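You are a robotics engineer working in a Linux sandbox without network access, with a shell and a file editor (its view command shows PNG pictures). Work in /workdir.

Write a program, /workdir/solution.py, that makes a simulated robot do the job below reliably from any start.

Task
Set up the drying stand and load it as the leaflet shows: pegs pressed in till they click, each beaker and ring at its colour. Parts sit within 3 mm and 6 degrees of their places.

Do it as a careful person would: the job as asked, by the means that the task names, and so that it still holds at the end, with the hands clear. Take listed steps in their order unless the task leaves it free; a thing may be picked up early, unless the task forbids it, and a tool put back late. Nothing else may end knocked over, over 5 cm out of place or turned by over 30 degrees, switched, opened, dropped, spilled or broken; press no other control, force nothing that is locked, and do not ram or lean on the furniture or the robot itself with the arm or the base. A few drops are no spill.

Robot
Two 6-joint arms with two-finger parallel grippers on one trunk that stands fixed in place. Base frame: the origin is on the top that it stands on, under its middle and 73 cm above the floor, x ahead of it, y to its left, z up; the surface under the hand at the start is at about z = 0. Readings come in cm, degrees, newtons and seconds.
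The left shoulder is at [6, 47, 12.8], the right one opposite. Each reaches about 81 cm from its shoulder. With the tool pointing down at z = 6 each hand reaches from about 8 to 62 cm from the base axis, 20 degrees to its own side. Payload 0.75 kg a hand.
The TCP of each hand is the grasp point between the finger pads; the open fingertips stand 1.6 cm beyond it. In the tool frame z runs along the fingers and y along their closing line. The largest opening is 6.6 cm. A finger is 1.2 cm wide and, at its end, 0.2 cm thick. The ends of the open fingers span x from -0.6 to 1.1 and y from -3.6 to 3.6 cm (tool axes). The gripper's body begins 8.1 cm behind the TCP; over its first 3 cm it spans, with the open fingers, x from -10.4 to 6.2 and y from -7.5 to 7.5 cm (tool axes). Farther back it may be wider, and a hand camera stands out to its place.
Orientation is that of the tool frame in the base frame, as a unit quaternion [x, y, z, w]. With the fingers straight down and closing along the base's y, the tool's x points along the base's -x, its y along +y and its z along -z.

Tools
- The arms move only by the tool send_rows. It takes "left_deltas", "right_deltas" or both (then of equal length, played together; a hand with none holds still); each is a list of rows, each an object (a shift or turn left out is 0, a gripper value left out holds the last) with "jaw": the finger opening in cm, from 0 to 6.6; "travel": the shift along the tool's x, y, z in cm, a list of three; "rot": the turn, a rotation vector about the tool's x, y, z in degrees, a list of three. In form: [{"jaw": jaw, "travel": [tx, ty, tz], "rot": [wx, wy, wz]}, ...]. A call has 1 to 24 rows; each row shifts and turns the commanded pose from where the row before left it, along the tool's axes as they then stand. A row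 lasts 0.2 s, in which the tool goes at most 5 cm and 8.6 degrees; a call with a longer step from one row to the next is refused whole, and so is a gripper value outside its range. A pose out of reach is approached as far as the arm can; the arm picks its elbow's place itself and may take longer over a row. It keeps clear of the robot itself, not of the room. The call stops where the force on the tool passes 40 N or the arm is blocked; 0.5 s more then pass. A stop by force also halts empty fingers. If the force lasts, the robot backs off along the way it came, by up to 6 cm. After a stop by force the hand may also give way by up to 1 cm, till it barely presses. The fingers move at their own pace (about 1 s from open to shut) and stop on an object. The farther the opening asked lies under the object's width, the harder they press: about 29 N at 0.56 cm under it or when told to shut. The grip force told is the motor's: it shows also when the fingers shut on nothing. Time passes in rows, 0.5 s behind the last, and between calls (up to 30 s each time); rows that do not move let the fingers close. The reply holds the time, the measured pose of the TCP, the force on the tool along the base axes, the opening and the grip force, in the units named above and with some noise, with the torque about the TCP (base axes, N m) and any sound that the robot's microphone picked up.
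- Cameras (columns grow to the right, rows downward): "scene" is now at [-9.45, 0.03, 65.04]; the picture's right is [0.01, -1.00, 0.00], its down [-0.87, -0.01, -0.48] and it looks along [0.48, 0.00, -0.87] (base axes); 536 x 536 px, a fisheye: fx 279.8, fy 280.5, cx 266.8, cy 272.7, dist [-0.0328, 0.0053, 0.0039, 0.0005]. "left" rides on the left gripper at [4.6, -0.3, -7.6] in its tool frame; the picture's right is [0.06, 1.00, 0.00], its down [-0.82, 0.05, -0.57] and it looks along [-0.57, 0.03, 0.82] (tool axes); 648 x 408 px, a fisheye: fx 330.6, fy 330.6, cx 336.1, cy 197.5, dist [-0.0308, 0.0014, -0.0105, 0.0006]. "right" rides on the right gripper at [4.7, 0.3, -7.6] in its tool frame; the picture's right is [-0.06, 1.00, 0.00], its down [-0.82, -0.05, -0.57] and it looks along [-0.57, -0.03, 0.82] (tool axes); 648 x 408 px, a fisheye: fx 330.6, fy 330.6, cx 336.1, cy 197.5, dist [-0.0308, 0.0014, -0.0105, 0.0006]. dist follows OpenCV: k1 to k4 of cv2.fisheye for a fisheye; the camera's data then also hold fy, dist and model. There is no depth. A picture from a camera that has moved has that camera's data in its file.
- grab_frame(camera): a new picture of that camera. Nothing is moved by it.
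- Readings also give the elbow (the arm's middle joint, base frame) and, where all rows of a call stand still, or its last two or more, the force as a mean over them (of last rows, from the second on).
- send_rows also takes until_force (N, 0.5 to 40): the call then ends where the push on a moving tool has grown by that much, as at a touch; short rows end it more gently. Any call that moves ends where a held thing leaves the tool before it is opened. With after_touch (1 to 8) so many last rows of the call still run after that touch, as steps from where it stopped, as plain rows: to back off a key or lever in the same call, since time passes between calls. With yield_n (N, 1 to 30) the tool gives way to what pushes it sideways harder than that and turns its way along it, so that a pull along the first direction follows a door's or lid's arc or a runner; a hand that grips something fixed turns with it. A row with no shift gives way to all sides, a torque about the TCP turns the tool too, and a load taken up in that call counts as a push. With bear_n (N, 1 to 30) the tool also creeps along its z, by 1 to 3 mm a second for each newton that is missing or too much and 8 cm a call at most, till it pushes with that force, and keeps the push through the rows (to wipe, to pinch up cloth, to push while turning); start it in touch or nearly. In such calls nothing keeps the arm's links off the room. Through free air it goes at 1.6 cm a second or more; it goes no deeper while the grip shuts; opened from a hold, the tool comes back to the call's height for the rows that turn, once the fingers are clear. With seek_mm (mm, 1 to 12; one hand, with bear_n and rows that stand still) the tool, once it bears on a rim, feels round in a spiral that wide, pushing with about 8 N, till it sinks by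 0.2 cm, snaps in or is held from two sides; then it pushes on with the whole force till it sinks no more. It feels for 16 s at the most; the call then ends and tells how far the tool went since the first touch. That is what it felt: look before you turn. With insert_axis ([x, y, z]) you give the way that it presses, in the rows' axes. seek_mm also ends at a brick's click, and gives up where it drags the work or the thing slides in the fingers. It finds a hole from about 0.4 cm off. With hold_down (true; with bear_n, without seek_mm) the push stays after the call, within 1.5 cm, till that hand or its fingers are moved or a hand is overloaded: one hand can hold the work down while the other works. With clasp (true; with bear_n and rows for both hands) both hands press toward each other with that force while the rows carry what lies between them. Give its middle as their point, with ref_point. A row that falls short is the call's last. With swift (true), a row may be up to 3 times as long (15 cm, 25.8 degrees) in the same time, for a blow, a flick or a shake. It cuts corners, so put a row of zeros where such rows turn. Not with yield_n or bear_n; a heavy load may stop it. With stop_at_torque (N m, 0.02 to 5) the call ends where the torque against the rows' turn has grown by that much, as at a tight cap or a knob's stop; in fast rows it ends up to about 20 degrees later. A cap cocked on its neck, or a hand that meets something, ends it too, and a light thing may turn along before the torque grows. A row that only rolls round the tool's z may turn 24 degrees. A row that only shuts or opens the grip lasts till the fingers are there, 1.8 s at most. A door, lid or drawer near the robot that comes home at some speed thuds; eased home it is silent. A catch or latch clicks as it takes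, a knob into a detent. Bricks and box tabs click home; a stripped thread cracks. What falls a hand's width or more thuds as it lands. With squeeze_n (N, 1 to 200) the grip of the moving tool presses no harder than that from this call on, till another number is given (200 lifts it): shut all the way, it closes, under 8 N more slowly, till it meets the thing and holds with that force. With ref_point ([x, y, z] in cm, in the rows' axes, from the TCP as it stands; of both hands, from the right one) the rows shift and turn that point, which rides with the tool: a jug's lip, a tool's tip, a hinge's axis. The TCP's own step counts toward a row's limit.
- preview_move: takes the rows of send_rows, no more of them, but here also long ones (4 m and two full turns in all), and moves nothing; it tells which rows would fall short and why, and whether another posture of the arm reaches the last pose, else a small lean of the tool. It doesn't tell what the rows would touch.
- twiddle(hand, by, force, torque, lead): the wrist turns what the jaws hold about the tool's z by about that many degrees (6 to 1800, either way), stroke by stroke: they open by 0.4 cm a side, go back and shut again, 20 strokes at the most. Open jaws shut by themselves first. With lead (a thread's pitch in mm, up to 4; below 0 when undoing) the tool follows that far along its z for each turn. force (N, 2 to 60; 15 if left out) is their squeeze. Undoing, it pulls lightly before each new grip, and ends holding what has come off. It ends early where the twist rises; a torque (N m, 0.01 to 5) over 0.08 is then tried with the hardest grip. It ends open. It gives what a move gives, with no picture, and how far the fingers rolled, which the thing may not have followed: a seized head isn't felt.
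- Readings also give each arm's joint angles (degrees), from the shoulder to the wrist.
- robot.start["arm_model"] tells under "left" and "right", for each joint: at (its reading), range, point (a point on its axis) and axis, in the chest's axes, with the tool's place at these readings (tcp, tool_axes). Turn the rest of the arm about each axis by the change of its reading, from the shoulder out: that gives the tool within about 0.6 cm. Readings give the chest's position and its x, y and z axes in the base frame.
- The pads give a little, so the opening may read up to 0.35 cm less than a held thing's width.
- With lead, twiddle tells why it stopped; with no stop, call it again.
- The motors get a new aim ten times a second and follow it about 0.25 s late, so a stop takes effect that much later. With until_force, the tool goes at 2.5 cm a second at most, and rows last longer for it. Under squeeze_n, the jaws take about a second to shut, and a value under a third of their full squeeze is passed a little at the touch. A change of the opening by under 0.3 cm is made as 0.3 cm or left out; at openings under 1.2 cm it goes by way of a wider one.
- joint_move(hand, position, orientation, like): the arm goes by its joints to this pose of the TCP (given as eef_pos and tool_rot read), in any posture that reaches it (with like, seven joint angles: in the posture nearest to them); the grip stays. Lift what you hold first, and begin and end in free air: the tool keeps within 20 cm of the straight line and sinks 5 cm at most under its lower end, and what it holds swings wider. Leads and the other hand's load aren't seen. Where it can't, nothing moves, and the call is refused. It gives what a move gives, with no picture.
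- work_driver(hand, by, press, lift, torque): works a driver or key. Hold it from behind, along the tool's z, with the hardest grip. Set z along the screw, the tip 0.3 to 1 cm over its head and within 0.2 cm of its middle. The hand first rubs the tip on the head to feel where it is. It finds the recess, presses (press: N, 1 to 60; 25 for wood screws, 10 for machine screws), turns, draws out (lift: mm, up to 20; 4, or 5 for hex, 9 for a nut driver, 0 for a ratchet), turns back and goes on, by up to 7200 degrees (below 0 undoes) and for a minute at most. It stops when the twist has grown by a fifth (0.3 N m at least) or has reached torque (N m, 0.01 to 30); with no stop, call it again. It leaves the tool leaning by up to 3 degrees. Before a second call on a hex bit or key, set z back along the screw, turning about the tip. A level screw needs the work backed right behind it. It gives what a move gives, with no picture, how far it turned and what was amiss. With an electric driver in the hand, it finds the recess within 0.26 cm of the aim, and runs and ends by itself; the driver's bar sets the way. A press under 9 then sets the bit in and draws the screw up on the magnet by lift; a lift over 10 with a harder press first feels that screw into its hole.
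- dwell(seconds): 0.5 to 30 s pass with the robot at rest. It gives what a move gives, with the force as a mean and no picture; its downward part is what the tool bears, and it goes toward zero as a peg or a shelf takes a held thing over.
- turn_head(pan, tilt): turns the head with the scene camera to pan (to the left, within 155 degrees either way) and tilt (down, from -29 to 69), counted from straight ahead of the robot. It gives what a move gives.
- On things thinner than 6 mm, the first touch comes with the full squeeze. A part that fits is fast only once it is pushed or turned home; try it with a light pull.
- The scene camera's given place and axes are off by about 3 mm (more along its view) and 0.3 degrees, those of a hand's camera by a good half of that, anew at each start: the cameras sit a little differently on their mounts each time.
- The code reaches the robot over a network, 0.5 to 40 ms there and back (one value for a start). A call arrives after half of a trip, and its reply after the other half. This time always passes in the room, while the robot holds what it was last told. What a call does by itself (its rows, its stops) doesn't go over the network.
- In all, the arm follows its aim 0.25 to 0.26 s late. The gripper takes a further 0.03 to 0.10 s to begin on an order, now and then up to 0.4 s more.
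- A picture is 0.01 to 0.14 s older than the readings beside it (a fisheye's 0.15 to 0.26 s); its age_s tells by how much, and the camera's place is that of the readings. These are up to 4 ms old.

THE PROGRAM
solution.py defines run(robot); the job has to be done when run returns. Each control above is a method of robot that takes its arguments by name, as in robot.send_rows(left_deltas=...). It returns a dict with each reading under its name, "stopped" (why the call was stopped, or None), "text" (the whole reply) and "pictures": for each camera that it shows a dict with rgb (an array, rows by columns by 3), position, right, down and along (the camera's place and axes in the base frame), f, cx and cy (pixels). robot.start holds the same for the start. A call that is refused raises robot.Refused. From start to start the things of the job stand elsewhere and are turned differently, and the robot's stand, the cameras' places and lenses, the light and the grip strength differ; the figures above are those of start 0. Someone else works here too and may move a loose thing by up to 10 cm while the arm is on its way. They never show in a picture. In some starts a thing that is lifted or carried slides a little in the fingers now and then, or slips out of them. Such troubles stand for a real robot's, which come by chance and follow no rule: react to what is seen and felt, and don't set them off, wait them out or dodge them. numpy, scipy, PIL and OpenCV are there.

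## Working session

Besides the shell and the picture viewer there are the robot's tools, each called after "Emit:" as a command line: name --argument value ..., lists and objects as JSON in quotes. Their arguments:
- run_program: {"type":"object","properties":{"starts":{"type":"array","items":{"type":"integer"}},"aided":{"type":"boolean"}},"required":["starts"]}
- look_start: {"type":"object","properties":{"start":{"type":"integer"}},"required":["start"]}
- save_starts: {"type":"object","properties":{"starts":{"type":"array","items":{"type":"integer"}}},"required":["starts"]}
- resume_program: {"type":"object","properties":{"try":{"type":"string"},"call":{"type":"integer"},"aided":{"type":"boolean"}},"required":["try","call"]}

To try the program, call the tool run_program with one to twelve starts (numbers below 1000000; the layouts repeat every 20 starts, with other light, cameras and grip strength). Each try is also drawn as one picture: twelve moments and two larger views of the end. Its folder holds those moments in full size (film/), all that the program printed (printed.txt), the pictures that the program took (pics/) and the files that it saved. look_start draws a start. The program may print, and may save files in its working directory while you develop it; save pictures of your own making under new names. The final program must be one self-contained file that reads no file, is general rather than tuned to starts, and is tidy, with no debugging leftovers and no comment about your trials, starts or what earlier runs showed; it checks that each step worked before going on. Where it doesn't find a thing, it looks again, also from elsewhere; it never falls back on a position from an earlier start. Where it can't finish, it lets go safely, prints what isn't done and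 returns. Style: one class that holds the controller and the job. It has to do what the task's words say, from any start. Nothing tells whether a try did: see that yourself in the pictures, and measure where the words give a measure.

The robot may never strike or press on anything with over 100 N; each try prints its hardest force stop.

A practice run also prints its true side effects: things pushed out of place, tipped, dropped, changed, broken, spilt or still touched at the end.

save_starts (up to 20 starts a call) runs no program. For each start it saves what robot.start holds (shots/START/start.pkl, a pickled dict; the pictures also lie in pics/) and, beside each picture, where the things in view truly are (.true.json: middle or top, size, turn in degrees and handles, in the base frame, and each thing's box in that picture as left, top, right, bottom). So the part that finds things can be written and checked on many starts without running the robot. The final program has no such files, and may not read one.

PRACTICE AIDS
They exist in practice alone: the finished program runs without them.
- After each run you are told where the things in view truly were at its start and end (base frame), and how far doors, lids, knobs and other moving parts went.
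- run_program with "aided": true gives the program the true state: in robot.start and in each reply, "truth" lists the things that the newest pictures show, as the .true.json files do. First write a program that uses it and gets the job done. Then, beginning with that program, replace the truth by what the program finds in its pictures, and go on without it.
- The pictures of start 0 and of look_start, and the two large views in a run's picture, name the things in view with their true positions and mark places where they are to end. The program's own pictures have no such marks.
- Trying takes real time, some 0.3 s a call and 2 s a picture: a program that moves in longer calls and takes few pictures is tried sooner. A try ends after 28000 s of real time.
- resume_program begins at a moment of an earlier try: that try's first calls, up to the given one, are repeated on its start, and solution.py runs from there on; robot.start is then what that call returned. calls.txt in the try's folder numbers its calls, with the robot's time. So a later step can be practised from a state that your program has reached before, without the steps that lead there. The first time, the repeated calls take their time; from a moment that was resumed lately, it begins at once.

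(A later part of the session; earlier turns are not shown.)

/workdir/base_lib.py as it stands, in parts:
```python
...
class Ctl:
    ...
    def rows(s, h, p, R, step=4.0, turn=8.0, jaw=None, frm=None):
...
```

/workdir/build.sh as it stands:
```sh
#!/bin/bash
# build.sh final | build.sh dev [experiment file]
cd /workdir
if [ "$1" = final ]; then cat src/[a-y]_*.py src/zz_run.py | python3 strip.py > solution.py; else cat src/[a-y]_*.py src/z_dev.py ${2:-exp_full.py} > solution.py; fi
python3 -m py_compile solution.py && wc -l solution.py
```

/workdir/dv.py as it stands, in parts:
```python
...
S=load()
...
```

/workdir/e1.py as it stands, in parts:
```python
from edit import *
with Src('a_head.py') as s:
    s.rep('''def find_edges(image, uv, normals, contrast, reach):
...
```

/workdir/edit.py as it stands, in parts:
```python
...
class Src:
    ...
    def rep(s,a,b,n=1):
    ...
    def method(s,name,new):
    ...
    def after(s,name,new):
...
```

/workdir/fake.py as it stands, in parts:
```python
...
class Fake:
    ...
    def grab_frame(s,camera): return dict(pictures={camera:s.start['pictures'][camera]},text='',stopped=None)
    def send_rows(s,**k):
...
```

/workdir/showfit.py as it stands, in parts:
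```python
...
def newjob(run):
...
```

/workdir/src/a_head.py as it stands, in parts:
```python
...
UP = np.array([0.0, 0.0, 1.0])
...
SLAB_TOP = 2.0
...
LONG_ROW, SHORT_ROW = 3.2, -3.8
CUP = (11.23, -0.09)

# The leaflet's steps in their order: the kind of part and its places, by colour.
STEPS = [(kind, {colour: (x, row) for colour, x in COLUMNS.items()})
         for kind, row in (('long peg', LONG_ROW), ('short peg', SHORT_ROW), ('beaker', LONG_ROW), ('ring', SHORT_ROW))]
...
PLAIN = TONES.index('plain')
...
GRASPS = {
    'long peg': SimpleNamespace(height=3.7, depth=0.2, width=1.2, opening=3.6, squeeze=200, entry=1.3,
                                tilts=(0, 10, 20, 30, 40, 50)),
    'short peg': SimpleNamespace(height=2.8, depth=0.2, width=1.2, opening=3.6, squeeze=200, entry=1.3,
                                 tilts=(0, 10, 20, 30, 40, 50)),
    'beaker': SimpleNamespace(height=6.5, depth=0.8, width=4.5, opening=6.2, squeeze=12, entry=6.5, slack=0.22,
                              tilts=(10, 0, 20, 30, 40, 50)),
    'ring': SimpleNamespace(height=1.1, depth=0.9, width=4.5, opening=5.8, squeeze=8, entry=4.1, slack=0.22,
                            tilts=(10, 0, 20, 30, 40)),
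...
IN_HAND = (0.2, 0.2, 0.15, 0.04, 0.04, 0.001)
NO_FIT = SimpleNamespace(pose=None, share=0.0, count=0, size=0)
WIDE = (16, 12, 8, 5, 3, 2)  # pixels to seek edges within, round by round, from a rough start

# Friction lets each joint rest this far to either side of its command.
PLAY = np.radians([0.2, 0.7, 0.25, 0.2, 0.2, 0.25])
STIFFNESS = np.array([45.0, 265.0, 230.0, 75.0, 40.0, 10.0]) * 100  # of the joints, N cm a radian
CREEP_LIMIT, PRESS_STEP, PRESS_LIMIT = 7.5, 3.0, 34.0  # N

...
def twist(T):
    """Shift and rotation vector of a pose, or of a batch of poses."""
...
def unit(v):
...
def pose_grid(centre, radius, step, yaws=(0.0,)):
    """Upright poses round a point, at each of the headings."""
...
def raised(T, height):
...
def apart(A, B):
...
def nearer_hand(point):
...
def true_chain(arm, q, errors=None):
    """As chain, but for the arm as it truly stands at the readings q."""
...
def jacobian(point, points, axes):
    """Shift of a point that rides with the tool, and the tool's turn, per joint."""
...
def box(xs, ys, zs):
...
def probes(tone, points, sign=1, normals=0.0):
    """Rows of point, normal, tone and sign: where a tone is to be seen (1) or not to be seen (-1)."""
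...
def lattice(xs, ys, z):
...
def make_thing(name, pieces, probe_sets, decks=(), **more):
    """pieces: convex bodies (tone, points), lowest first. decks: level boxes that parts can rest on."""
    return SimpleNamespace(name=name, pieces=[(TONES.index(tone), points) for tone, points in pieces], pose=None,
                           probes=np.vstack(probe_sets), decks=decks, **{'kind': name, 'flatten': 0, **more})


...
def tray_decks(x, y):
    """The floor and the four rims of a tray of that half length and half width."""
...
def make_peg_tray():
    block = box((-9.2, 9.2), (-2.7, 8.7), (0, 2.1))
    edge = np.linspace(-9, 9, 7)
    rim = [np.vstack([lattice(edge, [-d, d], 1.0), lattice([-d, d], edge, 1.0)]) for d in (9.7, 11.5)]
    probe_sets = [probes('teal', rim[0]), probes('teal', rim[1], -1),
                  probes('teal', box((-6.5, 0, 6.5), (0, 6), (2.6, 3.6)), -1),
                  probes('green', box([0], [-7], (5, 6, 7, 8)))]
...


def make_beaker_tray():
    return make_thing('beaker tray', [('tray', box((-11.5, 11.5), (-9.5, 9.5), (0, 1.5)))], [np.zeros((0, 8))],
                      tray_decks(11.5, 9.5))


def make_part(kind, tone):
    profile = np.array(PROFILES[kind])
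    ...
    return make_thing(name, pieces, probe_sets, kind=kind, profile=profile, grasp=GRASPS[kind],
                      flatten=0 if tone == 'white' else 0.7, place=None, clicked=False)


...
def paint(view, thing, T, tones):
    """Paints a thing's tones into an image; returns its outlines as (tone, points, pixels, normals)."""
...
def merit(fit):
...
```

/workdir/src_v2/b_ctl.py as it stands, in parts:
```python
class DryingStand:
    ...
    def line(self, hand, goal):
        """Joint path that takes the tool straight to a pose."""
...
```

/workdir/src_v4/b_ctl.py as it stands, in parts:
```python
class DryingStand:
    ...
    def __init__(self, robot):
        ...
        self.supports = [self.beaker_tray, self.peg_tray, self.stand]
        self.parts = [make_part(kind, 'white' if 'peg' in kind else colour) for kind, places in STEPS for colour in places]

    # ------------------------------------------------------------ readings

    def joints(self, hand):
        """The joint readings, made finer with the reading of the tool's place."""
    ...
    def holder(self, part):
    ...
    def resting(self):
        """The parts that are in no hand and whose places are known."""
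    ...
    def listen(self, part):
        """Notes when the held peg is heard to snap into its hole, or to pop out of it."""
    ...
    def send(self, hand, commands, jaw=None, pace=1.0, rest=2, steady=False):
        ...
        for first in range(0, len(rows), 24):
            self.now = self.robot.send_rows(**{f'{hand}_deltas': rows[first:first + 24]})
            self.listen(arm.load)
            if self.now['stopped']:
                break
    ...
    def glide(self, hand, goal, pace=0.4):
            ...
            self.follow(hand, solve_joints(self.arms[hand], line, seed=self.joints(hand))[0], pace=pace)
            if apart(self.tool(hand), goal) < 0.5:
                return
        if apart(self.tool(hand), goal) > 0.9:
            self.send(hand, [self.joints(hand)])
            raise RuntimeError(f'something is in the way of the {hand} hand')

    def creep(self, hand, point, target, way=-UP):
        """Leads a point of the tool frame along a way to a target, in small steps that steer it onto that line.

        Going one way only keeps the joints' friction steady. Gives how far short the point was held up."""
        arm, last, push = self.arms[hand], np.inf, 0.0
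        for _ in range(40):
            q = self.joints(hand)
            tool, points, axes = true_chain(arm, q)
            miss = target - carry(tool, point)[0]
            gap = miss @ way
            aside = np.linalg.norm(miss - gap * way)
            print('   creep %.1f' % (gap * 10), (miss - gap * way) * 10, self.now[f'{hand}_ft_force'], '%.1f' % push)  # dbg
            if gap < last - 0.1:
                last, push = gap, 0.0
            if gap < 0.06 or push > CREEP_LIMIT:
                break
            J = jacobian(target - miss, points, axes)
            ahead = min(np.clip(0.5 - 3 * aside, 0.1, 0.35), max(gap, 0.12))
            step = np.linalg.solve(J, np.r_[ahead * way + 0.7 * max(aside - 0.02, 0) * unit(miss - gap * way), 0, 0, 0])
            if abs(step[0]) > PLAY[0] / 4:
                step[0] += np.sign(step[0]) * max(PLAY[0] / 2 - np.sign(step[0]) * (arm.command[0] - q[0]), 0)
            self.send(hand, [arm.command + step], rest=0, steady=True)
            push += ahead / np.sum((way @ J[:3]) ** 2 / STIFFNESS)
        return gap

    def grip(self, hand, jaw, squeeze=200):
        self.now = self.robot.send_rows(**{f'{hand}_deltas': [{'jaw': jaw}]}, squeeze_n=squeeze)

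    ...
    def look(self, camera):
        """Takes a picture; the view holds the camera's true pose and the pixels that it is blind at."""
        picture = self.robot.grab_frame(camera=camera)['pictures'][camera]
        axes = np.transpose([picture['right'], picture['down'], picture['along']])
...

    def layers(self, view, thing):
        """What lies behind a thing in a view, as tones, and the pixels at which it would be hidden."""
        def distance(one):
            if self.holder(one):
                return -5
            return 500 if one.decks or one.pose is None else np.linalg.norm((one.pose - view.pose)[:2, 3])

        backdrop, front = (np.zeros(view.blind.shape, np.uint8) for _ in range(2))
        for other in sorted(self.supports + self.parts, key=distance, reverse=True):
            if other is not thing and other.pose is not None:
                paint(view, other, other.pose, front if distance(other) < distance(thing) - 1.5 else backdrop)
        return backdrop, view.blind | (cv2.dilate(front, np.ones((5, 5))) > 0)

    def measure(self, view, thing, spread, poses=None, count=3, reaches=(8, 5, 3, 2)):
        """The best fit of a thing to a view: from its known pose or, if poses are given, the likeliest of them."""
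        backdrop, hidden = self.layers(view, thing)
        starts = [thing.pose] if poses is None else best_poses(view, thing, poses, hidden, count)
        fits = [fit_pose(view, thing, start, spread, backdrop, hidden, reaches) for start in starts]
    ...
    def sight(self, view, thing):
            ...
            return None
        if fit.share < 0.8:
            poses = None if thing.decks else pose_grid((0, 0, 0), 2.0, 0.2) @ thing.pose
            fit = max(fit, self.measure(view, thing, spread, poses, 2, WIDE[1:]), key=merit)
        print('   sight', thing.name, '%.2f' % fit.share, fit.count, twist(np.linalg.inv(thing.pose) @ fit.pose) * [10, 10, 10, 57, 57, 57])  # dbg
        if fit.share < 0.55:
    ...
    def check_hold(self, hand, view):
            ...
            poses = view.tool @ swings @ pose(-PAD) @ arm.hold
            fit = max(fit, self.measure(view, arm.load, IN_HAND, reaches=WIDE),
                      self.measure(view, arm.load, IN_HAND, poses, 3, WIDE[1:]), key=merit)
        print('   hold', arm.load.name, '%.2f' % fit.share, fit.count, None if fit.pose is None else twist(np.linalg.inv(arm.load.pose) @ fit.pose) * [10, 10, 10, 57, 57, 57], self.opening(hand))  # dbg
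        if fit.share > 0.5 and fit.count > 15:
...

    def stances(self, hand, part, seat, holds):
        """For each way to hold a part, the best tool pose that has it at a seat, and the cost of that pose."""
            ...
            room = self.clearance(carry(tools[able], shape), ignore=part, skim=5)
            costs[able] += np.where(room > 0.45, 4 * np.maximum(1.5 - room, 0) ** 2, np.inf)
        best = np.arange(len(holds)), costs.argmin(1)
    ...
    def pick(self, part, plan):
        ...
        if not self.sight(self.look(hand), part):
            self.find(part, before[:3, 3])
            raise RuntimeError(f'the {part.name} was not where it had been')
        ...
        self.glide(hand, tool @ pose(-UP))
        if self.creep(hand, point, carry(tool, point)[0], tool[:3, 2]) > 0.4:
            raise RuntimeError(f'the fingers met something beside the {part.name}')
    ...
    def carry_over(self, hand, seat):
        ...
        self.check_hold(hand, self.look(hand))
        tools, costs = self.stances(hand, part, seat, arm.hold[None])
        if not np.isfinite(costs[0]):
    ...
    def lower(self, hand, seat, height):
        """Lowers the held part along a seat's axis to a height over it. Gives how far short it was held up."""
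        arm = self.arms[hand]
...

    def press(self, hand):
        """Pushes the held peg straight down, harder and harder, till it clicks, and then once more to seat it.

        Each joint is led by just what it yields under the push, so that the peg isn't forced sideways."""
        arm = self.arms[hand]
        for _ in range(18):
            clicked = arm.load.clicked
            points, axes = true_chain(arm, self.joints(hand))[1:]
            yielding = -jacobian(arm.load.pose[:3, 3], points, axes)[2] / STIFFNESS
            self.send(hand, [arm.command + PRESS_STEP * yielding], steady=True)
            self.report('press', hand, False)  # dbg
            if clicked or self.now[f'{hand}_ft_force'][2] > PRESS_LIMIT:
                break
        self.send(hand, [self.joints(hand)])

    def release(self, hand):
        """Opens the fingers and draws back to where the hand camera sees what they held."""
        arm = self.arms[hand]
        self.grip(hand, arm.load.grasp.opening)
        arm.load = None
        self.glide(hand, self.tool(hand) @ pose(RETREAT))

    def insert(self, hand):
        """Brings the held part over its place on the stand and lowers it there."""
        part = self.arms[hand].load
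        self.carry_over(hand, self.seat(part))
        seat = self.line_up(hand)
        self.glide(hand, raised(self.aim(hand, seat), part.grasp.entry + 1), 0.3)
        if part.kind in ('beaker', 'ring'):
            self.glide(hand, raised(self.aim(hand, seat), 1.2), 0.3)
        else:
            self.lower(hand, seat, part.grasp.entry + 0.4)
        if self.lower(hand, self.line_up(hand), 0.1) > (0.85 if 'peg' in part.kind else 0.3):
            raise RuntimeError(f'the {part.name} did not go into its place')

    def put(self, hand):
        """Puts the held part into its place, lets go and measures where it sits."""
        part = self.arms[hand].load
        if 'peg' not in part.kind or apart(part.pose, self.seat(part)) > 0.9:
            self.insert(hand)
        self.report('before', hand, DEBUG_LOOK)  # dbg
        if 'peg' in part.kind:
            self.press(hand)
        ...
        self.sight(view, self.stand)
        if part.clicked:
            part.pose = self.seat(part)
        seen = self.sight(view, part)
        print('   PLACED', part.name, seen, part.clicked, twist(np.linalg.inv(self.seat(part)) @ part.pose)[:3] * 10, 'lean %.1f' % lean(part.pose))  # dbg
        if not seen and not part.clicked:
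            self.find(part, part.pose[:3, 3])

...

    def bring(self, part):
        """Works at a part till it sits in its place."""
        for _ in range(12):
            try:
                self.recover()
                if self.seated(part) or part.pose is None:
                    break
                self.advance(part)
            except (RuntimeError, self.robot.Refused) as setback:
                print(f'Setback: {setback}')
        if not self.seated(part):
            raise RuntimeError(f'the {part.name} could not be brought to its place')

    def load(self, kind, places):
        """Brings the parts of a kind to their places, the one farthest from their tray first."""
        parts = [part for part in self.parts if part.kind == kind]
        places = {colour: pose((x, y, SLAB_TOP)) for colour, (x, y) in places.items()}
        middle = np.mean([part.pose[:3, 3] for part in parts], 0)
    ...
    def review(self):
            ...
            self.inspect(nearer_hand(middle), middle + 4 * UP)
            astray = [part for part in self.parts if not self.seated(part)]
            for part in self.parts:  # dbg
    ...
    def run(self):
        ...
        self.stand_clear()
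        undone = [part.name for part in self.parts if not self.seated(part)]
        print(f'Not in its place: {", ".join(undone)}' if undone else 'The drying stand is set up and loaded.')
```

View /workdir/v/a.png

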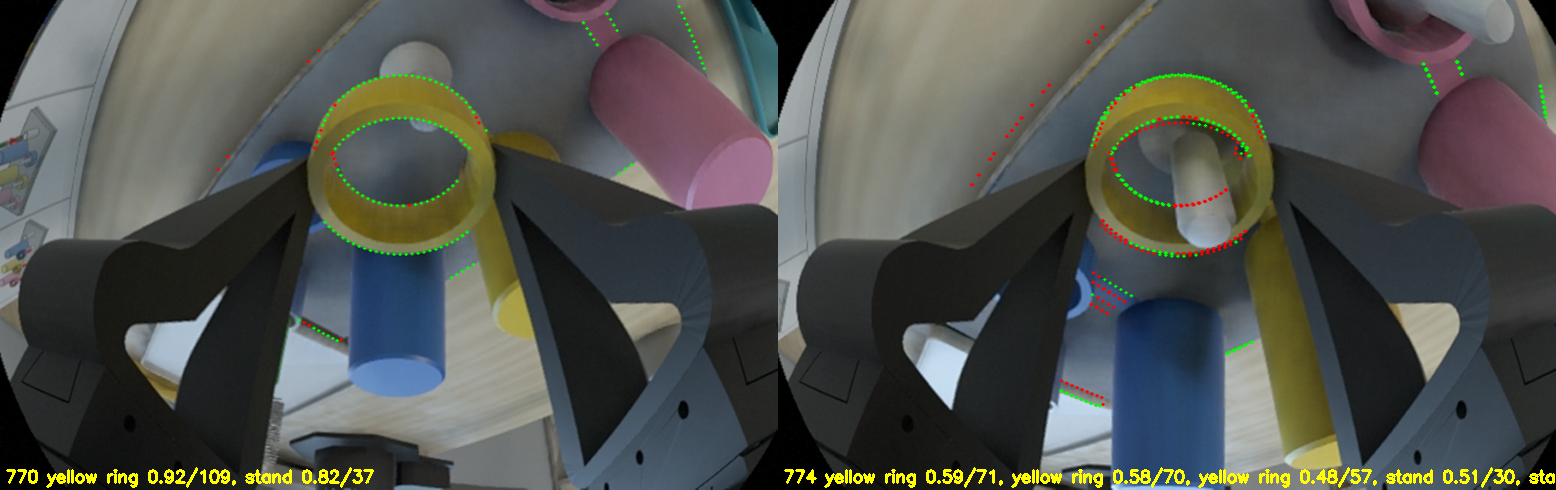

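```bash
cd /workdir; cat > t37.py <<'E'
from showfit import *
run='runs/013_start22'; job=newjob(run)
vars(job).update(pickle.load(open(f'{run}/state_{sys.argv[1]}.pkl','rb')))
arm=job.arms['right']; part=arm.load; seat=job.seat(part); hand='right'
print(part.name,np.linalg.inv(arm.hold)[:3,3],S.lean(arm.hold))
spins=S.pose(turn=np.outer(np.radians(np.arange(0,360,10)),S.UP)); tools=seat@spins@np.linalg.inv(arm.hold)
q,r=S.solve_joints(arm,tools); st=S.strain(arm,q,r)
shape=S.gripper_points(part.grasp.opening); shape=np.vstack([shape,shape[::3]+S.RETREAT/2,shape[1::3]+S.RETREAT])
for i in range(36):
    pts=S.carry(tools[i],shape); g=job.clearance(pts[:,None],ignore=part,skim=5)
    if np.isfinite(st[i]): print(i*10,'%.1f'%st[i],'%.2f'%g.min(),shape[g.argmin()],S.carry(np.linalg.inv(job.stand.pose),pts[g.argmin()])[0])
E
python3 t37.py 591
```

```text
yellow ring [0.13 0.03 1.83] 169.0249767705595
0 0.0 0.44 [0.85 2.9  1.55] [-5.38 -3.29  2.16]
10 0.0 0.43 [0.85 2.9  1.55] [-5.43 -3.78  2.16]
20 0.1 0.42 [0.85 2.9  1.55] [-5.39 -4.27  2.16]
30 0.2 0.41 [0.85 2.9  1.55] [-5.27 -4.75  2.16]
40 0.5 0.41 [0.85 2.9  1.55] [-5.06 -5.2   2.16]
50 1.0 0.41 [0.85 2.9  1.55] [-4.78 -5.6   2.16]
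60 1.5 0.42 [0.85 2.9  1.55] [-4.44 -5.95  2.16]
70 2.4 0.42 [0.85 2.9  1.55] [-4.03 -6.24  2.16]
90 2.4 -0.35 [-1.8  -5.64 -5.09] [-1.44  1.92  9.15]
100 0.9 -0.74 [-1.65 -5.55 -4.48] [-2.43  1.94  8.52]
110 0.4 -0.46 [ 0.28 -5.64 -5.09] [-1.42  1.97  8.75]
120 0.2 -0.78 [ 0.28 -5.64 -5.09] [-2.44  2.09  8.75]
130 0.1 -1.15 [ 2.14 -5.55 -4.48] [-1.83  2.52  7.8 ]
140 0.0 -1.27 [ 2.36 -5.64 -5.09] [-2.7   2.81  8.35]
150 0.0 -0.76 [ 2.86 -4.55 -5.69] [-2.69  2.24  8.86]
160 0.0 -0.44 [ 3.2  -3.4  -5.69] [-2.64  1.65  8.8 ]
170 0.0 -0.12 [ 3.2  -3.4  -6.29] [-3.53  1.67  9.39]
180 0.0 0.21 [ 6.2 -1.1 -7.3] [-1.23  3.58  9.81]
190 0.0 0.20 [ 6.2 -1.1 -7.3] [-2.53  3.71  9.81]
200 0.0 0.19 [ 6.2 -1.1 -7.3] [-3.84  3.61  9.81]
210 0.0 0.19 [ 6.2  0.  -7.3] [-4.02  3.47  9.82]
220 0.0 0.20 [ 6.2  1.1 -7.3] [-4.23  3.49  9.82]
230 0.0 -0.15 [ 3.2   3.4  -5.69] [-1.85  1.43  8.82]
240 0.0 -0.58 [ 2.86  4.55 -5.69] [-1.67  1.96  8.89]
250 0.0 -0.92 [ 2.36  5.64 -5.09] [-1.53  2.49  8.4 ]
260 0.0 -1.22 [ 2.36  5.64 -5.09] [-2.63  2.58  8.4 ]
270 0.0 -0.67 [ 1.93  5.46 -3.88] [-3.18  2.08  7.3 ]
280 0.0 -0.57 [ 0.28  5.64 -5.09] [-2.8   1.82  8.79]
290 0.0 -0.31 [-1.8   5.64 -5.09] [-1.74  1.7   9.19]
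300 0.0 -0.44 [-1.65  5.55 -4.48] [-2.72  1.68  8.57]
310 0.0 -0.04 [-1.8   5.64 -5.09] [-3.67  1.67  9.19]
320 0.0 0.39 [ 0.85 -2.9   1.55] [-1.5  -6.64  2.14]
330 0.0 0.41 [ 0.85 -2.9   1.55] [-1.03 -6.41  2.14]
340 0.0 0.43 [ 0.85 -2.9   1.55] [-0.6  -6.09  2.14]
350 0.0 0.45 [0.85 2.9  1.55] [-5.25 -2.81  2.16]
```

```bash
cd /workdir; for k in "22:PICK pink beaker left 30" "26:PICK pink beaker left 10" "26:PICK yellow beaker left"; do awk "/${k#*:}/,/PLACED/" runs/013_start${k%%:*}/dbg.txt | awk '/state/{f=1} f' | grep -v "^\[" | tail -22 | cut -c1-120; echo; done
```

```text
   (state 356 )
   hold pink beaker 0.89 75 [-1.27  0.51  0.6  -0.5  -0.02 -0.  ] 4.36
   hold pink beaker 0.97 85 [-0.41  0.64  0.13  0.53  0.31 -0.  ] 4.36
   hold pink beaker 0.93 75 [ 0.18 -0.28  0.14 -0.21 -0.11 -0.  ] 4.36
   sight stand 1.00 56 [-0.53 -0.22 -0.02 -0.09  0.05 -0.05]
   creep 15.2 [0.07 0.4  0.  ] [0.3, -1.8, 3.9] 0.0
   creep 11.3 [-0.74  0.11  0.  ] [0.3, -1.8, 3.1] 1.5
   creep 8.6 [-0.6  -0.08  0.  ] [-0.1, -2.6, 4.2] 1.2
   creep 5.9 [-0.79  0.08  0.  ] [1.3, -2.2, 4.4] 1.3
   creep 2.6 [-0.03 -0.82  0.  ] [-0.2, 0.4, 3.0] 1.1
   creep 0.7 [-0.53 -0.31  0.  ] [1.5, -1.1, 5.1] 1.1
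   creep 0.7 [-0.61 -0.13  0.  ] [0.7, -2.1, 4.7] 0.5
   creep 0.7 [-0.72  0.41  0.  ] [0.8, -0.8, 5.8] 1.0
   creep 0.6 [-1.33  1.66  0.  ] [3.4, -5.6, 8.4] 1.5
   creep 0.5 [-1.68  1.83  0.  ] [3.2, -7.5, 8.9] 1.9
   before read [-1.68 -1.83  1.51] lean [1.15 0.5 ] e [ 0.15  0.52  0.87 -0.04 -0.09  0.07] [3.2, -7.5, 8.9]
   sight stand 1.00 72 [ 0.2   0.16  0.2  -0.03  0.01  0.06]
   sight pink beaker 0.95 104 [ 0.23 -0.02 -1.44 -0.16 -0.35  0.  ]
   PLACED pink beaker True False [-1.69 -2.07  0.07] lean 1.4

   (state 463 )
   hold pink beaker 0.97 121 [ 0.82  0.22  0.18 -0.11 -0.34 -0.  ] 4.36
   hold pink beaker 0.99 124 [-0.23  0.22  0.46 -0.24 -0.1  -0.  ] 4.36
   sight stand 1.00 81 [ 0.18  0.9  -0.72  0.04  0.11 -0.05]
   hold pink beaker 0.94 120 [-0.28 -0.5   0.11 -0.16 -0.1   0.  ] 4.36
   sight stand 1.00 76 [ 0.12 -0.04 -0.23  0.02 -0.09  0.12]
   creep 9.9 [ 0.58 -1.84  0.  ] [1.2, -1.7, 4.5] 0.0
   creep 7.0 [ 0.79 -2.31  0.  ] [-1.5, 7.8, -0.2] 0.6
   creep 5.2 [ 0.34 -1.46  0.  ] [-4.2, 14.5, -2.6] 0.6
   creep 3.9 [ 0.09 -0.38  0.  ] [-4.0, 12.5, -1.2] 0.6
   creep 1.9 [-0.08 -0.09  0.  ] [-3.7, 10.8, -0.9] 2.3
   creep 1.5 [-0.22  1.04  0.  ] [-1.8, 5.7, 2.3] 1.2
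   creep 1.6 [-0.61  2.44  0.  ] [0.6, -1.0, 3.1] 2.1
   creep -0.4 [-0.5   1.62  0.  ] [0.6, -3.4, 2.9] 2.8
   before read [-0.52 -1.61  0.57] lean [ 0.01 -0.04] e [-0.13  0.11  0.89  0.23 -0.56  0.16] [0.6, -3.4, 2.9]
   sight stand 1.00 88 [ 0.03 -0.13  0.12  0.02  0.07 -0.15]
   sight pink beaker 0.96 108 [ 0.6  -0.19 -0.2  -0.03 -0.05 -0.  ]
   PLACED pink beaker True False [-0.5  -2.24  0.37] lean 0.4

   (state 514 )
   hold yellow beaker 0.99 126 [-0.83 -1.26  0.93 -0.33 -0.47  0.  ] 4.46
   hold yellow beaker 1.00 128 [-0.42  0.06  0.24  0.24  0.39  0.  ] 4.46
   sight stand 0.88 72 [ 0.07  1.07 -0.33 -0.02  0.07 -0.04]
   hold yellow beaker 1.00 127 [ 0.23  0.16 -0.    0.11 -0.12 -0.  ] 4.46
   sight stand 0.99 67 [ 0.19 -0.48 -0.46  0.04  0.02  0.14]
   creep 11.8 [-0.71 -1.52  0.  ] [0.3, -2.2, 4.2] 0.0
   creep 11.0 [-0.8  -1.33  0.  ] [0.6, -0.2, 3.5] 0.7
   creep 7.1 [-0.79 -1.87  0.  ] [-3.0, 7.1, 0.3] 1.4
   creep 5.1 [ 1.39 -1.65  0.  ] [-4.5, 12.0, -0.7] 0.7
   creep 4.1 [ 1.31 -1.47  0.  ] [-5.6, 10.5, -0.5] 0.7
   creep 3.2 [ 0.91 -0.14  0.  ] [-5.1, 11.3, -0.7] 1.4
   creep 1.5 [-1.61 -0.49  0.  ] [-5.2, 10.4, 0.4] 1.5
   creep 1.5 [-2.39  1.01  0.  ] [-0.9, 3.3, 2.1] 0.7
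   creep 1.0 [-2.16  1.34  0.  ] [1.0, -2.6, 3.0] 1.4
   creep -0.7 [-2.05  1.04  0.  ] [1.5, -4.3, 4.7] 2.1
   before read [ 1.09 -2.03  0.25] lean [0.05 0.33] e [ 0.43  0.21  0.14 -0.22  0.03  0.8 ] [1.5, -4.3, 4.7]
   sight stand 0.98 91 [-0.46  0.02  0.15  0.03  0.02 -0.01]
   sight yellow beaker 1.00 110 [-0.43 -0.07 -0.53  0.03  0.42  0.  ]
   PLACED yellow beaker True False [ 1.02 -1.6  -0.28] lean 0.2
```

```bash
cd /workdir; cat > e2.py <<'E'
from edit import *
with Src('a_head.py') as s:
    s.rep("CUP = (11.23, -0.09)\n","CUP = (11.23, -0.09)\nPEG_LIFT = 0.15  # of a clicked peg's collar over the slab\n")
    s.rep("'ring': SimpleNamespace(height=1.1, depth=0.9, width=4.5, opening=5.8, squeeze=8, entry=4.1, slack=0.22,","'ring': SimpleNamespace(height=1.3, depth=0.9, width=4.5, opening=5.8, squeeze=8, entry=4.1, slack=0.2,")
    s.rep("entry=6.5, slack=0.22,","entry=6.5, slack=0.2,")
    s.rep("squeeze=200, entry=1.3,\n","squeeze=200, entry=1.3, slack=0.3,\n",2)
    s.rep("place=None, clicked=False)","place=None, clicked=False, done=False)")
    s.rep("CREEP_LIMIT, PRESS_STEP, PRESS_LIMIT = 7.5, 3.0, 34.0  # N","FRICTION, CREEP_LIMIT, PRESS_STEP, PRESS_LIMIT = 4.0, 6.5, 3.0, 32.0  # N")
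    s.method('make_beaker_tray','''
def make_beaker_tray():
    probe_sets = [probes('table', border(12.7, 10.7, 0)), probes('table', border(10.5, 8.5, 1), -1)]
    return make_thing('beaker tray', [('tray', box((-11.5, 11.5), (-9.5, 9.5), (0, 1.5)))], probe_sets,
                      tray_decks(11.5, 9.5))
''')
    s.after('lattice','''
def border(x, y, z):
    """Points along the sides of a level rectangle of that half length and half width."""
    along = np.linspace(-0.85, 0.85, 7)
    return np.vstack([lattice(along * x, [-y, y], z), lattice([-x, x], along * y, z)])
''')
    s.rep('''    edge = np.linspace(-9, 9, 7)
    rim = [np.vstack([lattice(edge, [-d, d], 1.0), lattice([-d, d], edge, 1.0)]) for d in (9.7, 11.5)]
    probe_sets = [probes('teal', rim[0]), probes('teal', rim[1], -1),
''','''    probe_sets = [probes('teal', border(9.7, 9.7, 1)), probes('teal', border(11.5, 11.5, 1), -1),
''')
    s.after('merit','''
def better(fit, *others):
    """The given fit, unless one of the others is clearly better."""
    best = max(others, key=merit)
    return best if merit(best) > 1.15 * merit(fit) else fit
''')
with Src('b_ctl.py') as s:
    s.rep("for kind, places in STEPS for colour in places]\n","for kind, places in STEPS for colour in places]\n        self.work = self.parts[0]\n")
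    s.method('listen','''
    def call(self, control, **arguments):
        """Uses a control, and notes when the peg at work is heard to snap into its hole or to pop out of it."""
        reply = control(**arguments)
        heard = reply['text'].partition('heard:')[2]
        if 'peg' in self.work.kind and heard:
            self.work.clicked = ('snap' in heard or 'click' in heard or self.work.clicked) and 'pop' not in heard
        return reply
''')
    s.rep('''            self.now = self.robot.send_rows(**{f'{hand}_deltas': rows[first:first + 24]})
            self.listen(arm.load)
''','''            self.now = self.call(self.robot.send_rows, **{f'{hand}_deltas': rows[first:first + 24]})
''')
    s.rep("self.now = self.robot.send_rows(**{f'{hand}_deltas': [{'jaw': jaw}]}, squeeze_n=squeeze)","self.now = self.call(self.robot.send_rows, **{f'{hand}_deltas': [{'jaw': jaw}]}, squeeze_n=squeeze)")
    s.rep("self.robot.grab_frame(camera=camera)['pictures']","self.call(self.robot.grab_frame, camera=camera)['pictures']")
    s.after('opening','''
    def pressure(self, hand):
        """How hard the tool seems to press down; the joints' friction shows in this."""
        return self.now[f'{hand}_ft_force'][2]
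''')
    s.rep('''            if apart(self.tool(hand), goal) < 0.5:
                return
        if apart(self.tool(hand), goal) > 0.9:
''','''            print('   glide', (goal - self.tool(hand))[:3, 3] * 10, self.now[f'{hand}_ft_force'])  # dbg
            if apart(self.tool(hand), goal) < 0.7:
                return
        if apart(self.tool(hand), goal) > 1.5:
''')
    s.method('creep','''
    def creep(self, hand, point, target, way=-UP):
        """Leads a point of the tool frame along a way to a target, in small steps that steer it onto that line.

        Going one way only keeps the joints' friction steady. Gives how far short and how far aside the point ends."""
        arm, last, push = self.arms[hand], np.inf, 0.0
        for _ in range(50):
            q = self.joints(hand)
            tool, points, axes = true_chain(arm, q)
            miss = target - carry(tool, point)[0]
            gap = miss @ way
            aside = np.linalg.norm(miss - gap * way)
            print('   creep %.1f' % (gap * 10), (miss - gap * way) * 10, self.now[f'{hand}_ft_force'], '%.1f' % push)  # dbg
            if gap < last - 0.1:
                last, push = gap, 0.0
            if gap < (0.15 if aside < 0.08 else 0.06) or push > CREEP_LIMIT:
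                break
            J = jacobian(target - miss, points, axes)
            ahead = min(np.clip(0.5 - 3 * aside, 0.1, 0.35), max(gap, 0.12))
            step = np.linalg.solve(J, np.r_[ahead * way + 0.7 * max(aside - 0.02, 0) * unit(miss - gap * way), 0, 0, 0])
            if abs(step[0]) > PLAY[0] / 4:
                step[0] += np.sign(step[0]) * max(PLAY[0] / 2 - np.sign(step[0]) * (arm.command[0] - q[0]), 0)
            self.send(hand, [arm.command + step], rest=0, steady=True)
            if self.pressure(hand) > FRICTION:
                push += ahead / np.sum((way @ J[:3]) ** 2 / STIFFNESS)
        return gap, aside
''')
    s.method('layers','''
    def layers(self, view, thing):
        """What lies behind a thing in a view, as tones, and the pixels at which it would be hidden."""
        def distance(one):
            if self.holder(one):
                return -5
            return 500 if one.decks or one.pose is None else np.linalg.norm((one.pose - view.pose)[:2, 3])

        backdrop, front = (np.zeros(view.blind.shape, np.uint8) for _ in range(2))
        for other in sorted(self.supports + self.parts, key=distance, reverse=True):
            fixed = other.done and 'peg' in other.kind
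            if other is thing or other.pose is None or (fixed and thing is self.stand):
                continue
            threaded = fixed and thing.kind == 'ring' and thing.pose is not None and apart(other.pose, thing.pose) < 3
            paint(view, other, other.pose, front if threaded or distance(other) < distance(thing) - 1.5 else backdrop)
        return backdrop, view.blind | (cv2.dilate(front, np.ones((5, 5))) > 0)
''')
    s.rep('''        if fit.share < 0.8:
            poses = None if thing.decks else pose_grid((0, 0, 0), 2.0, 0.2) @ thing.pose
            fit = max(fit, self.measure(view, thing, spread, poses, 2, WIDE[1:]), key=merit)
''','''        if fit.share < 0.85:
            poses = None if thing.decks else pose_grid((0, 0, 0), 2.0, 0.15) @ thing.pose
            fit = better(fit, *(self.measure(view, thing, spread, poses, 2, reaches) for reaches in (WIDE[1:], NARROW)))
''')
    s.rep('''            fit = max(fit, self.measure(view, arm.load, IN_HAND, reaches=WIDE),
                      self.measure(view, arm.load, IN_HAND, poses, 3, WIDE[1:]), key=merit)
''','''            fit = better(fit, self.measure(view, arm.load, IN_HAND, reaches=WIDE),
                         *(self.measure(view, arm.load, IN_HAND, poses, 3, reaches) for reaches in (WIDE[1:], NARROW)))
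''')
    s.method('inspect','''
    def inspect(self, hand, target, swing=0, tilt=0, skip=None):
        """Measures anew all that can be seen from above a place, and seeks what has been moved."""
        view = self.look_from_above(hand, target, swing, tilt)
        for thing in self.supports + self.resting() if view else ():
            before = thing.pose
            if thing is skip or np.linalg.norm((before[:3, 3] - target)[:2]) > 20 or (thing.done and 'peg' in thing.kind):
                continue
            if self.sight(view, thing) is False:
                self.search(view, thing, before[:3, 3])
            thing.done = thing.done and self.misfit(thing) < 2.2
            if thing.done:
                thing.pose = before
        return view
''')
    s.method('find','''
    def find(self, part):
        """Seeks a part that isn't where it was: from above its last place, then farther and farther from that."""
        last = part.pose[:3, 3] * [1, 1, 0]
        spots = box((14, 27, 40), np.arange(-39, 40, 13), [0])
        spots = spots[np.argsort(np.linalg.norm(spots - last, axis=1))]
        near = [(last, swing, tilt) for swing, tilt in ((0, 0), (0, 30), (70, 20), (-70, 20))]
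        for spot, swing, tilt in near + [(spot, 0, 10) for spot in spots]:
            view = self.inspect(nearer_hand(spot), spot + 2 * UP, swing, tilt, skip=part)
            if view and (self.sight(view, part) or self.search(view, part, spot)):
                return
        part.pose = None
''')
    s.rep("self.find(part, before[:3, 3])","self.find(part)")
    s.rep("self.find(part, part.pose[:3, 3])","self.find(part)",0)
    s.rep("def stances(self, hand, part, seat, holds):","def stances(self, hand, part, seat, holds, least_room=0.45):")
    s.rep("np.where(room > 0.45,","np.where(room > least_room,")
    s.rep("self.stances(hand, part, seat, arm.hold[None])","self.stances(hand, part, seat, arm.hold[None], 0.15)")
    s.method('seated','''
    def misfit(self, part):
        """How far a part is from its seat, as a share of what it is to be kept within."""
        miss = np.linalg.inv(self.seat(part)) @ part.pose
        return max(np.hypot(*miss[:2, 3]) / part.grasp.slack, abs(miss[2, 3]) / 0.45, lean(miss) / 3.5)

    def accept(self, part, leeway):
        """Counts a part as done if it sits in its place. A peg is from then on a piece of the stand."""
        part.done = not self.holder(part) and self.misfit(part) < leeway and (part.clicked or 'peg' not in part.kind)
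        if part.done and 'peg' in part.kind:
            part.pose = self.seat(part)
            self.stand.pieces += [(tone, carry(part.place, points)) for tone, points in part.pieces if tone != PLAIN]
        return part.done
''')
    s.rep("tool[:3, 2]) > 0.4:","tool[:3, 2])[0] > 0.4:")
    s.rep('''Lowers the held part along a seat's axis to a height over it. Gives how far short it was held up."""''','''Lowers the held part to a height over a seat. Gives how far short and how far aside it ends."""''')
    s.method('press','''
    def press(self, hand):
        """Pushes the held peg down, harder and harder till it has clicked, and steers it upright meanwhile.

        For the push, each joint is led by just what it yields under it, so that the peg isn't forced sideways."""
        arm, part = self.arms[hand], self.arms[hand].load
        goal, point, ending = self.aim(hand, self.seat(part)), carry(arm.hold, part.grasp.height * UP)[0], 0
        for _ in range(26):
            tool, points, axes = true_chain(arm, self.joints(hand))
            miss = np.r_[(carry(goal, point) - carry(tool, point))[0, :2], 0, twist(goal @ np.linalg.inv(tool))[3:]]
            hard = self.pressure(hand) > PRESS_LIMIT
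            ending += bool(ending or hard or part.clicked)
            print('   press', miss * [10, 10, 10, 57, 57, 57], 'z %.1f' % ((part.pose - self.seat(part))[2, 3] * 10), self.now[f'{hand}_ft_force'])  # dbg
            if ending > 8 or (ending > 1 and np.linalg.norm(miss * [1, 1, 1, 2, 2, 0]) < 0.1):
                break
            J = jacobian(carry(tool, point)[0], points, axes)
            push = PRESS_STEP * (ending <= 1 and not hard)
            self.send(hand, [arm.command + np.linalg.solve(J, 0.6 * miss) - push * J[2] / STIFFNESS], steady=True)
        self.send(hand, [self.joints(hand)])
''')
    s.method('insert','''
    def insert(self, hand):
        """Brings the held part over its place on the stand and lowers it there; a peg till its pin is in the hole."""
        part = self.arms[hand].load
        self.carry_over(hand, self.seat(part))
        seat = self.line_up(hand)
        self.glide(hand, raised(self.aim(hand, seat), part.grasp.entry + 1), 0.3)
        if part.kind in ('beaker', 'ring'):
            self.glide(hand, raised(self.aim(hand, seat), 2), 0.3)
        else:
            self.lower(hand, seat, part.grasp.entry + 0.35)
        seat = self.line_up(hand)
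        for retries in (2, 1, 0):
            gap, aside = self.lower(hand, seat, 0.6 if 'peg' in part.kind else 0.1)
            if aside < 0.6 * part.grasp.slack or not retries or part.kind not in ('beaker', 'ring'):
                break
            self.glide(hand, raised(self.aim(hand, seat), 2), 0.3)
        if gap > 0.25:
            raise RuntimeError(f'the {part.name} did not go into its place')
''')
    s.rep('''        if part.clicked:
            part.pose = self.seat(part)
        seen = self.sight(view, part)
''','''        if part.clicked:
            part.pose = self.seat(part)
        seen = self.sight(view, part)
''')
    s.method('bring','''
    def bring(self, part):
        """Works at a part till it sits in its place; the margin on what the task allows shrinks with each attempt."""
        self.work = part
        for attempt in range(14):
            try:
                self.recover()
                if part.pose is None:
                    break
                if self.accept(part, 1 + attempt / 35):
                    return
                self.advance(part)
            except (RuntimeError, self.robot.Refused) as setback:
                print(f'Setback: {setback}')
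        raise RuntimeError(f'the {part.name} could not be brought to its place')
''')
    s.rep("places = {colour: pose((x, y, SLAB_TOP)) for","places = {colour: pose((x, y, SLAB_TOP + PEG_LIFT * ('peg' in kind))) for")
    s.rep("astray = [part for part in self.parts if not self.seated(part)]","astray = [part for part in self.parts if not part.done]")
    s.rep("undone = [part.name for part in self.parts if not self.seated(part)]","undone = [part.name for part in self.parts if not part.done]")
with Src('a_head.py') as s:
    s.rep("**{'kind': name, 'flatten': 0, **more})","done=False,\n                           **{'kind': name, 'flatten': 0, **more})")
    s.rep("clicked=False, done=False)","clicked=False)")
    s.rep("from a rough start\n","from a rough start\nNARROW = (4, 3, 2)\n")
E
python3 e2.py && ./build.sh dev; grep -n "reaches=(4, 2, 2)\|(4, 2, 2)\|len(thing.probes)" src/*.py; sed -n '/def make_thing/,/^$/p' src/a_head.py; cat t19.py fake.py
```

```text
1386 solution.py
src/b_ctl.py:359:                support.pose = self.spot(view, support, poses, 1, (4, 2, 2))
src/b_ctl.py:373:        fit = self.measure(view, self.beaker_tray, ON_LEVEL, reaches=(4, 2, 2))
src/b_ctl.py:408:            fit = self.measure(self.look('scene'), self.stand, ON_LEVEL, reaches=(4, 2, 2))
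def make_thing(name, pieces, probe_sets, decks=(), **more):
    """pieces: convex bodies (tone, points), lowest first. decks: level boxes that parts can rest on."""
    return SimpleNamespace(name=name, pieces=[(TONES.index(tone), points) for tone, points in pieces], pose=None,
                           probes=np.vstack(probe_sets), decks=decks, done=False,
                           **{'kind': name, 'flatten': 0, **more})

from dv import *
import fake
r=fake.Fake(int(sys.argv[1])); r.now['left_ft_force']=r.now['right_ft_force']=[0,0,0]; job=S.DryingStand(r); job.survey(); job.survey=lambda:None
S.DryingStand.measure=lambda s,view,thing,*a,**k: types.SimpleNamespace(pose=thing.pose,share=1.,count=100,size=100,information=np.eye(6)*1e4)
S.DryingStand.balance=lambda s,v:None
def grip(s,hand,jaw,squeeze=200):
    if jaw==0: jaw=min(s.resting(),key=lambda p:np.linalg.norm(S.carry(p.pose,p.grasp.height*S.UP)[0]-s.tool(hand)[:3,3])+('peg' in p.kind and p.clicked)*5).grasp.width
    s.now=s.robot.send_rows(**{hand+'_deltas':[{'jaw':jaw}]})
S.DryingStand.grip=grip
def press(s,hand): s.arms[hand].load.clicked=True
S.DryingStand.press=press
job.run()
print(r.calls,r.rows)
"""kinematic dry run without pictures: catches coding errors before a try"""
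from dv import *
class Fake:
    class Refused(Exception): pass
    def __init__(s,i):
        s.start=pickle.load(open(f'/workdir/shots/{i}/start.pkl','rb')); s.now={k:v for k,v in s.start.items() if k!='pictures'}; s.now['stopped']=None;  s.now['text']=''
        s.arms={h:S.make_arm(s.start['arm_model'][h],s.start['chest position']) for h in S.HANDS}; s.q={h:s.arms[h].rest.copy() for h in S.HANDS}; s.rows=0; s.calls=0; s.p={h:s.q[h].copy() for h in S.HANDS}
    def turn_head(s,**k): return dict(s.now)
    def dwell(s,**k): return dict(s.now)
    def grab_frame(s,camera): return dict(pictures={camera:s.start['pictures'][camera]},text='',stopped=None)
    def send_rows(s,**k):
        s.calls+=1
        for h in S.HANDS:
            rows=k.get(h+'_deltas',[]); assert len(rows)<=24
            for r in rows:
                t=np.array(r.get('travel',[0,0,0]),float); w=np.array(r.get('rot',[0,0,0]),float); assert np.linalg.norm(t)<=5 and np.linalg.norm(w)<=8.6,(t,w)
                T=S.chain(s.arms[h],s.q[h])[0]@S.pose(t,np.radians(w)); s.q[h],ok=S.solve_joints(s.arms[h],T,S.chain,s.q[h]); s.rows+=1
                if not ok: print('UNREACHED',np.degrees(s.q[h]))
                s.p[h]=np.clip(s.p[h],s.q[h]-.85*S.PLAY,s.q[h]+.85*S.PLAY)
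                if 'jaw' in r: s.now[h+'_opening']=r['jaw']
            T=S.chain(s.arms[h],s.p[h])[0]; s.now[h+'_eef_pos']=T[:3,3].tolist(); s.now[h+'_joint angles']=np.insert(np.degrees(s.p[h]),2,0).tolist()
        return dict(s.now)
if __name__=='__main__':
    for i in map(int,sys.argv[1:]):
        r=Fake(i); job=S.DryingStand(r); t=time.time(); job.survey(); print(time.time()-t)
        for h in S.HANDS:
            for al,d,sw,ti in S.CALIBRATION_VIEWS:
                t=time.time(); g=job.viewpoint(h,S.carry(job.stand.pose,np.array([al,0,2.]))[0],d,sw,ti,3); t1=time.time(); job.travel(h,g)
                print(h,np.degrees(g),job.tool(h)[:3,3],'%.2f %.2f'%(t1-t,time.time()-t1),r.rows)
            job.park(h)
```

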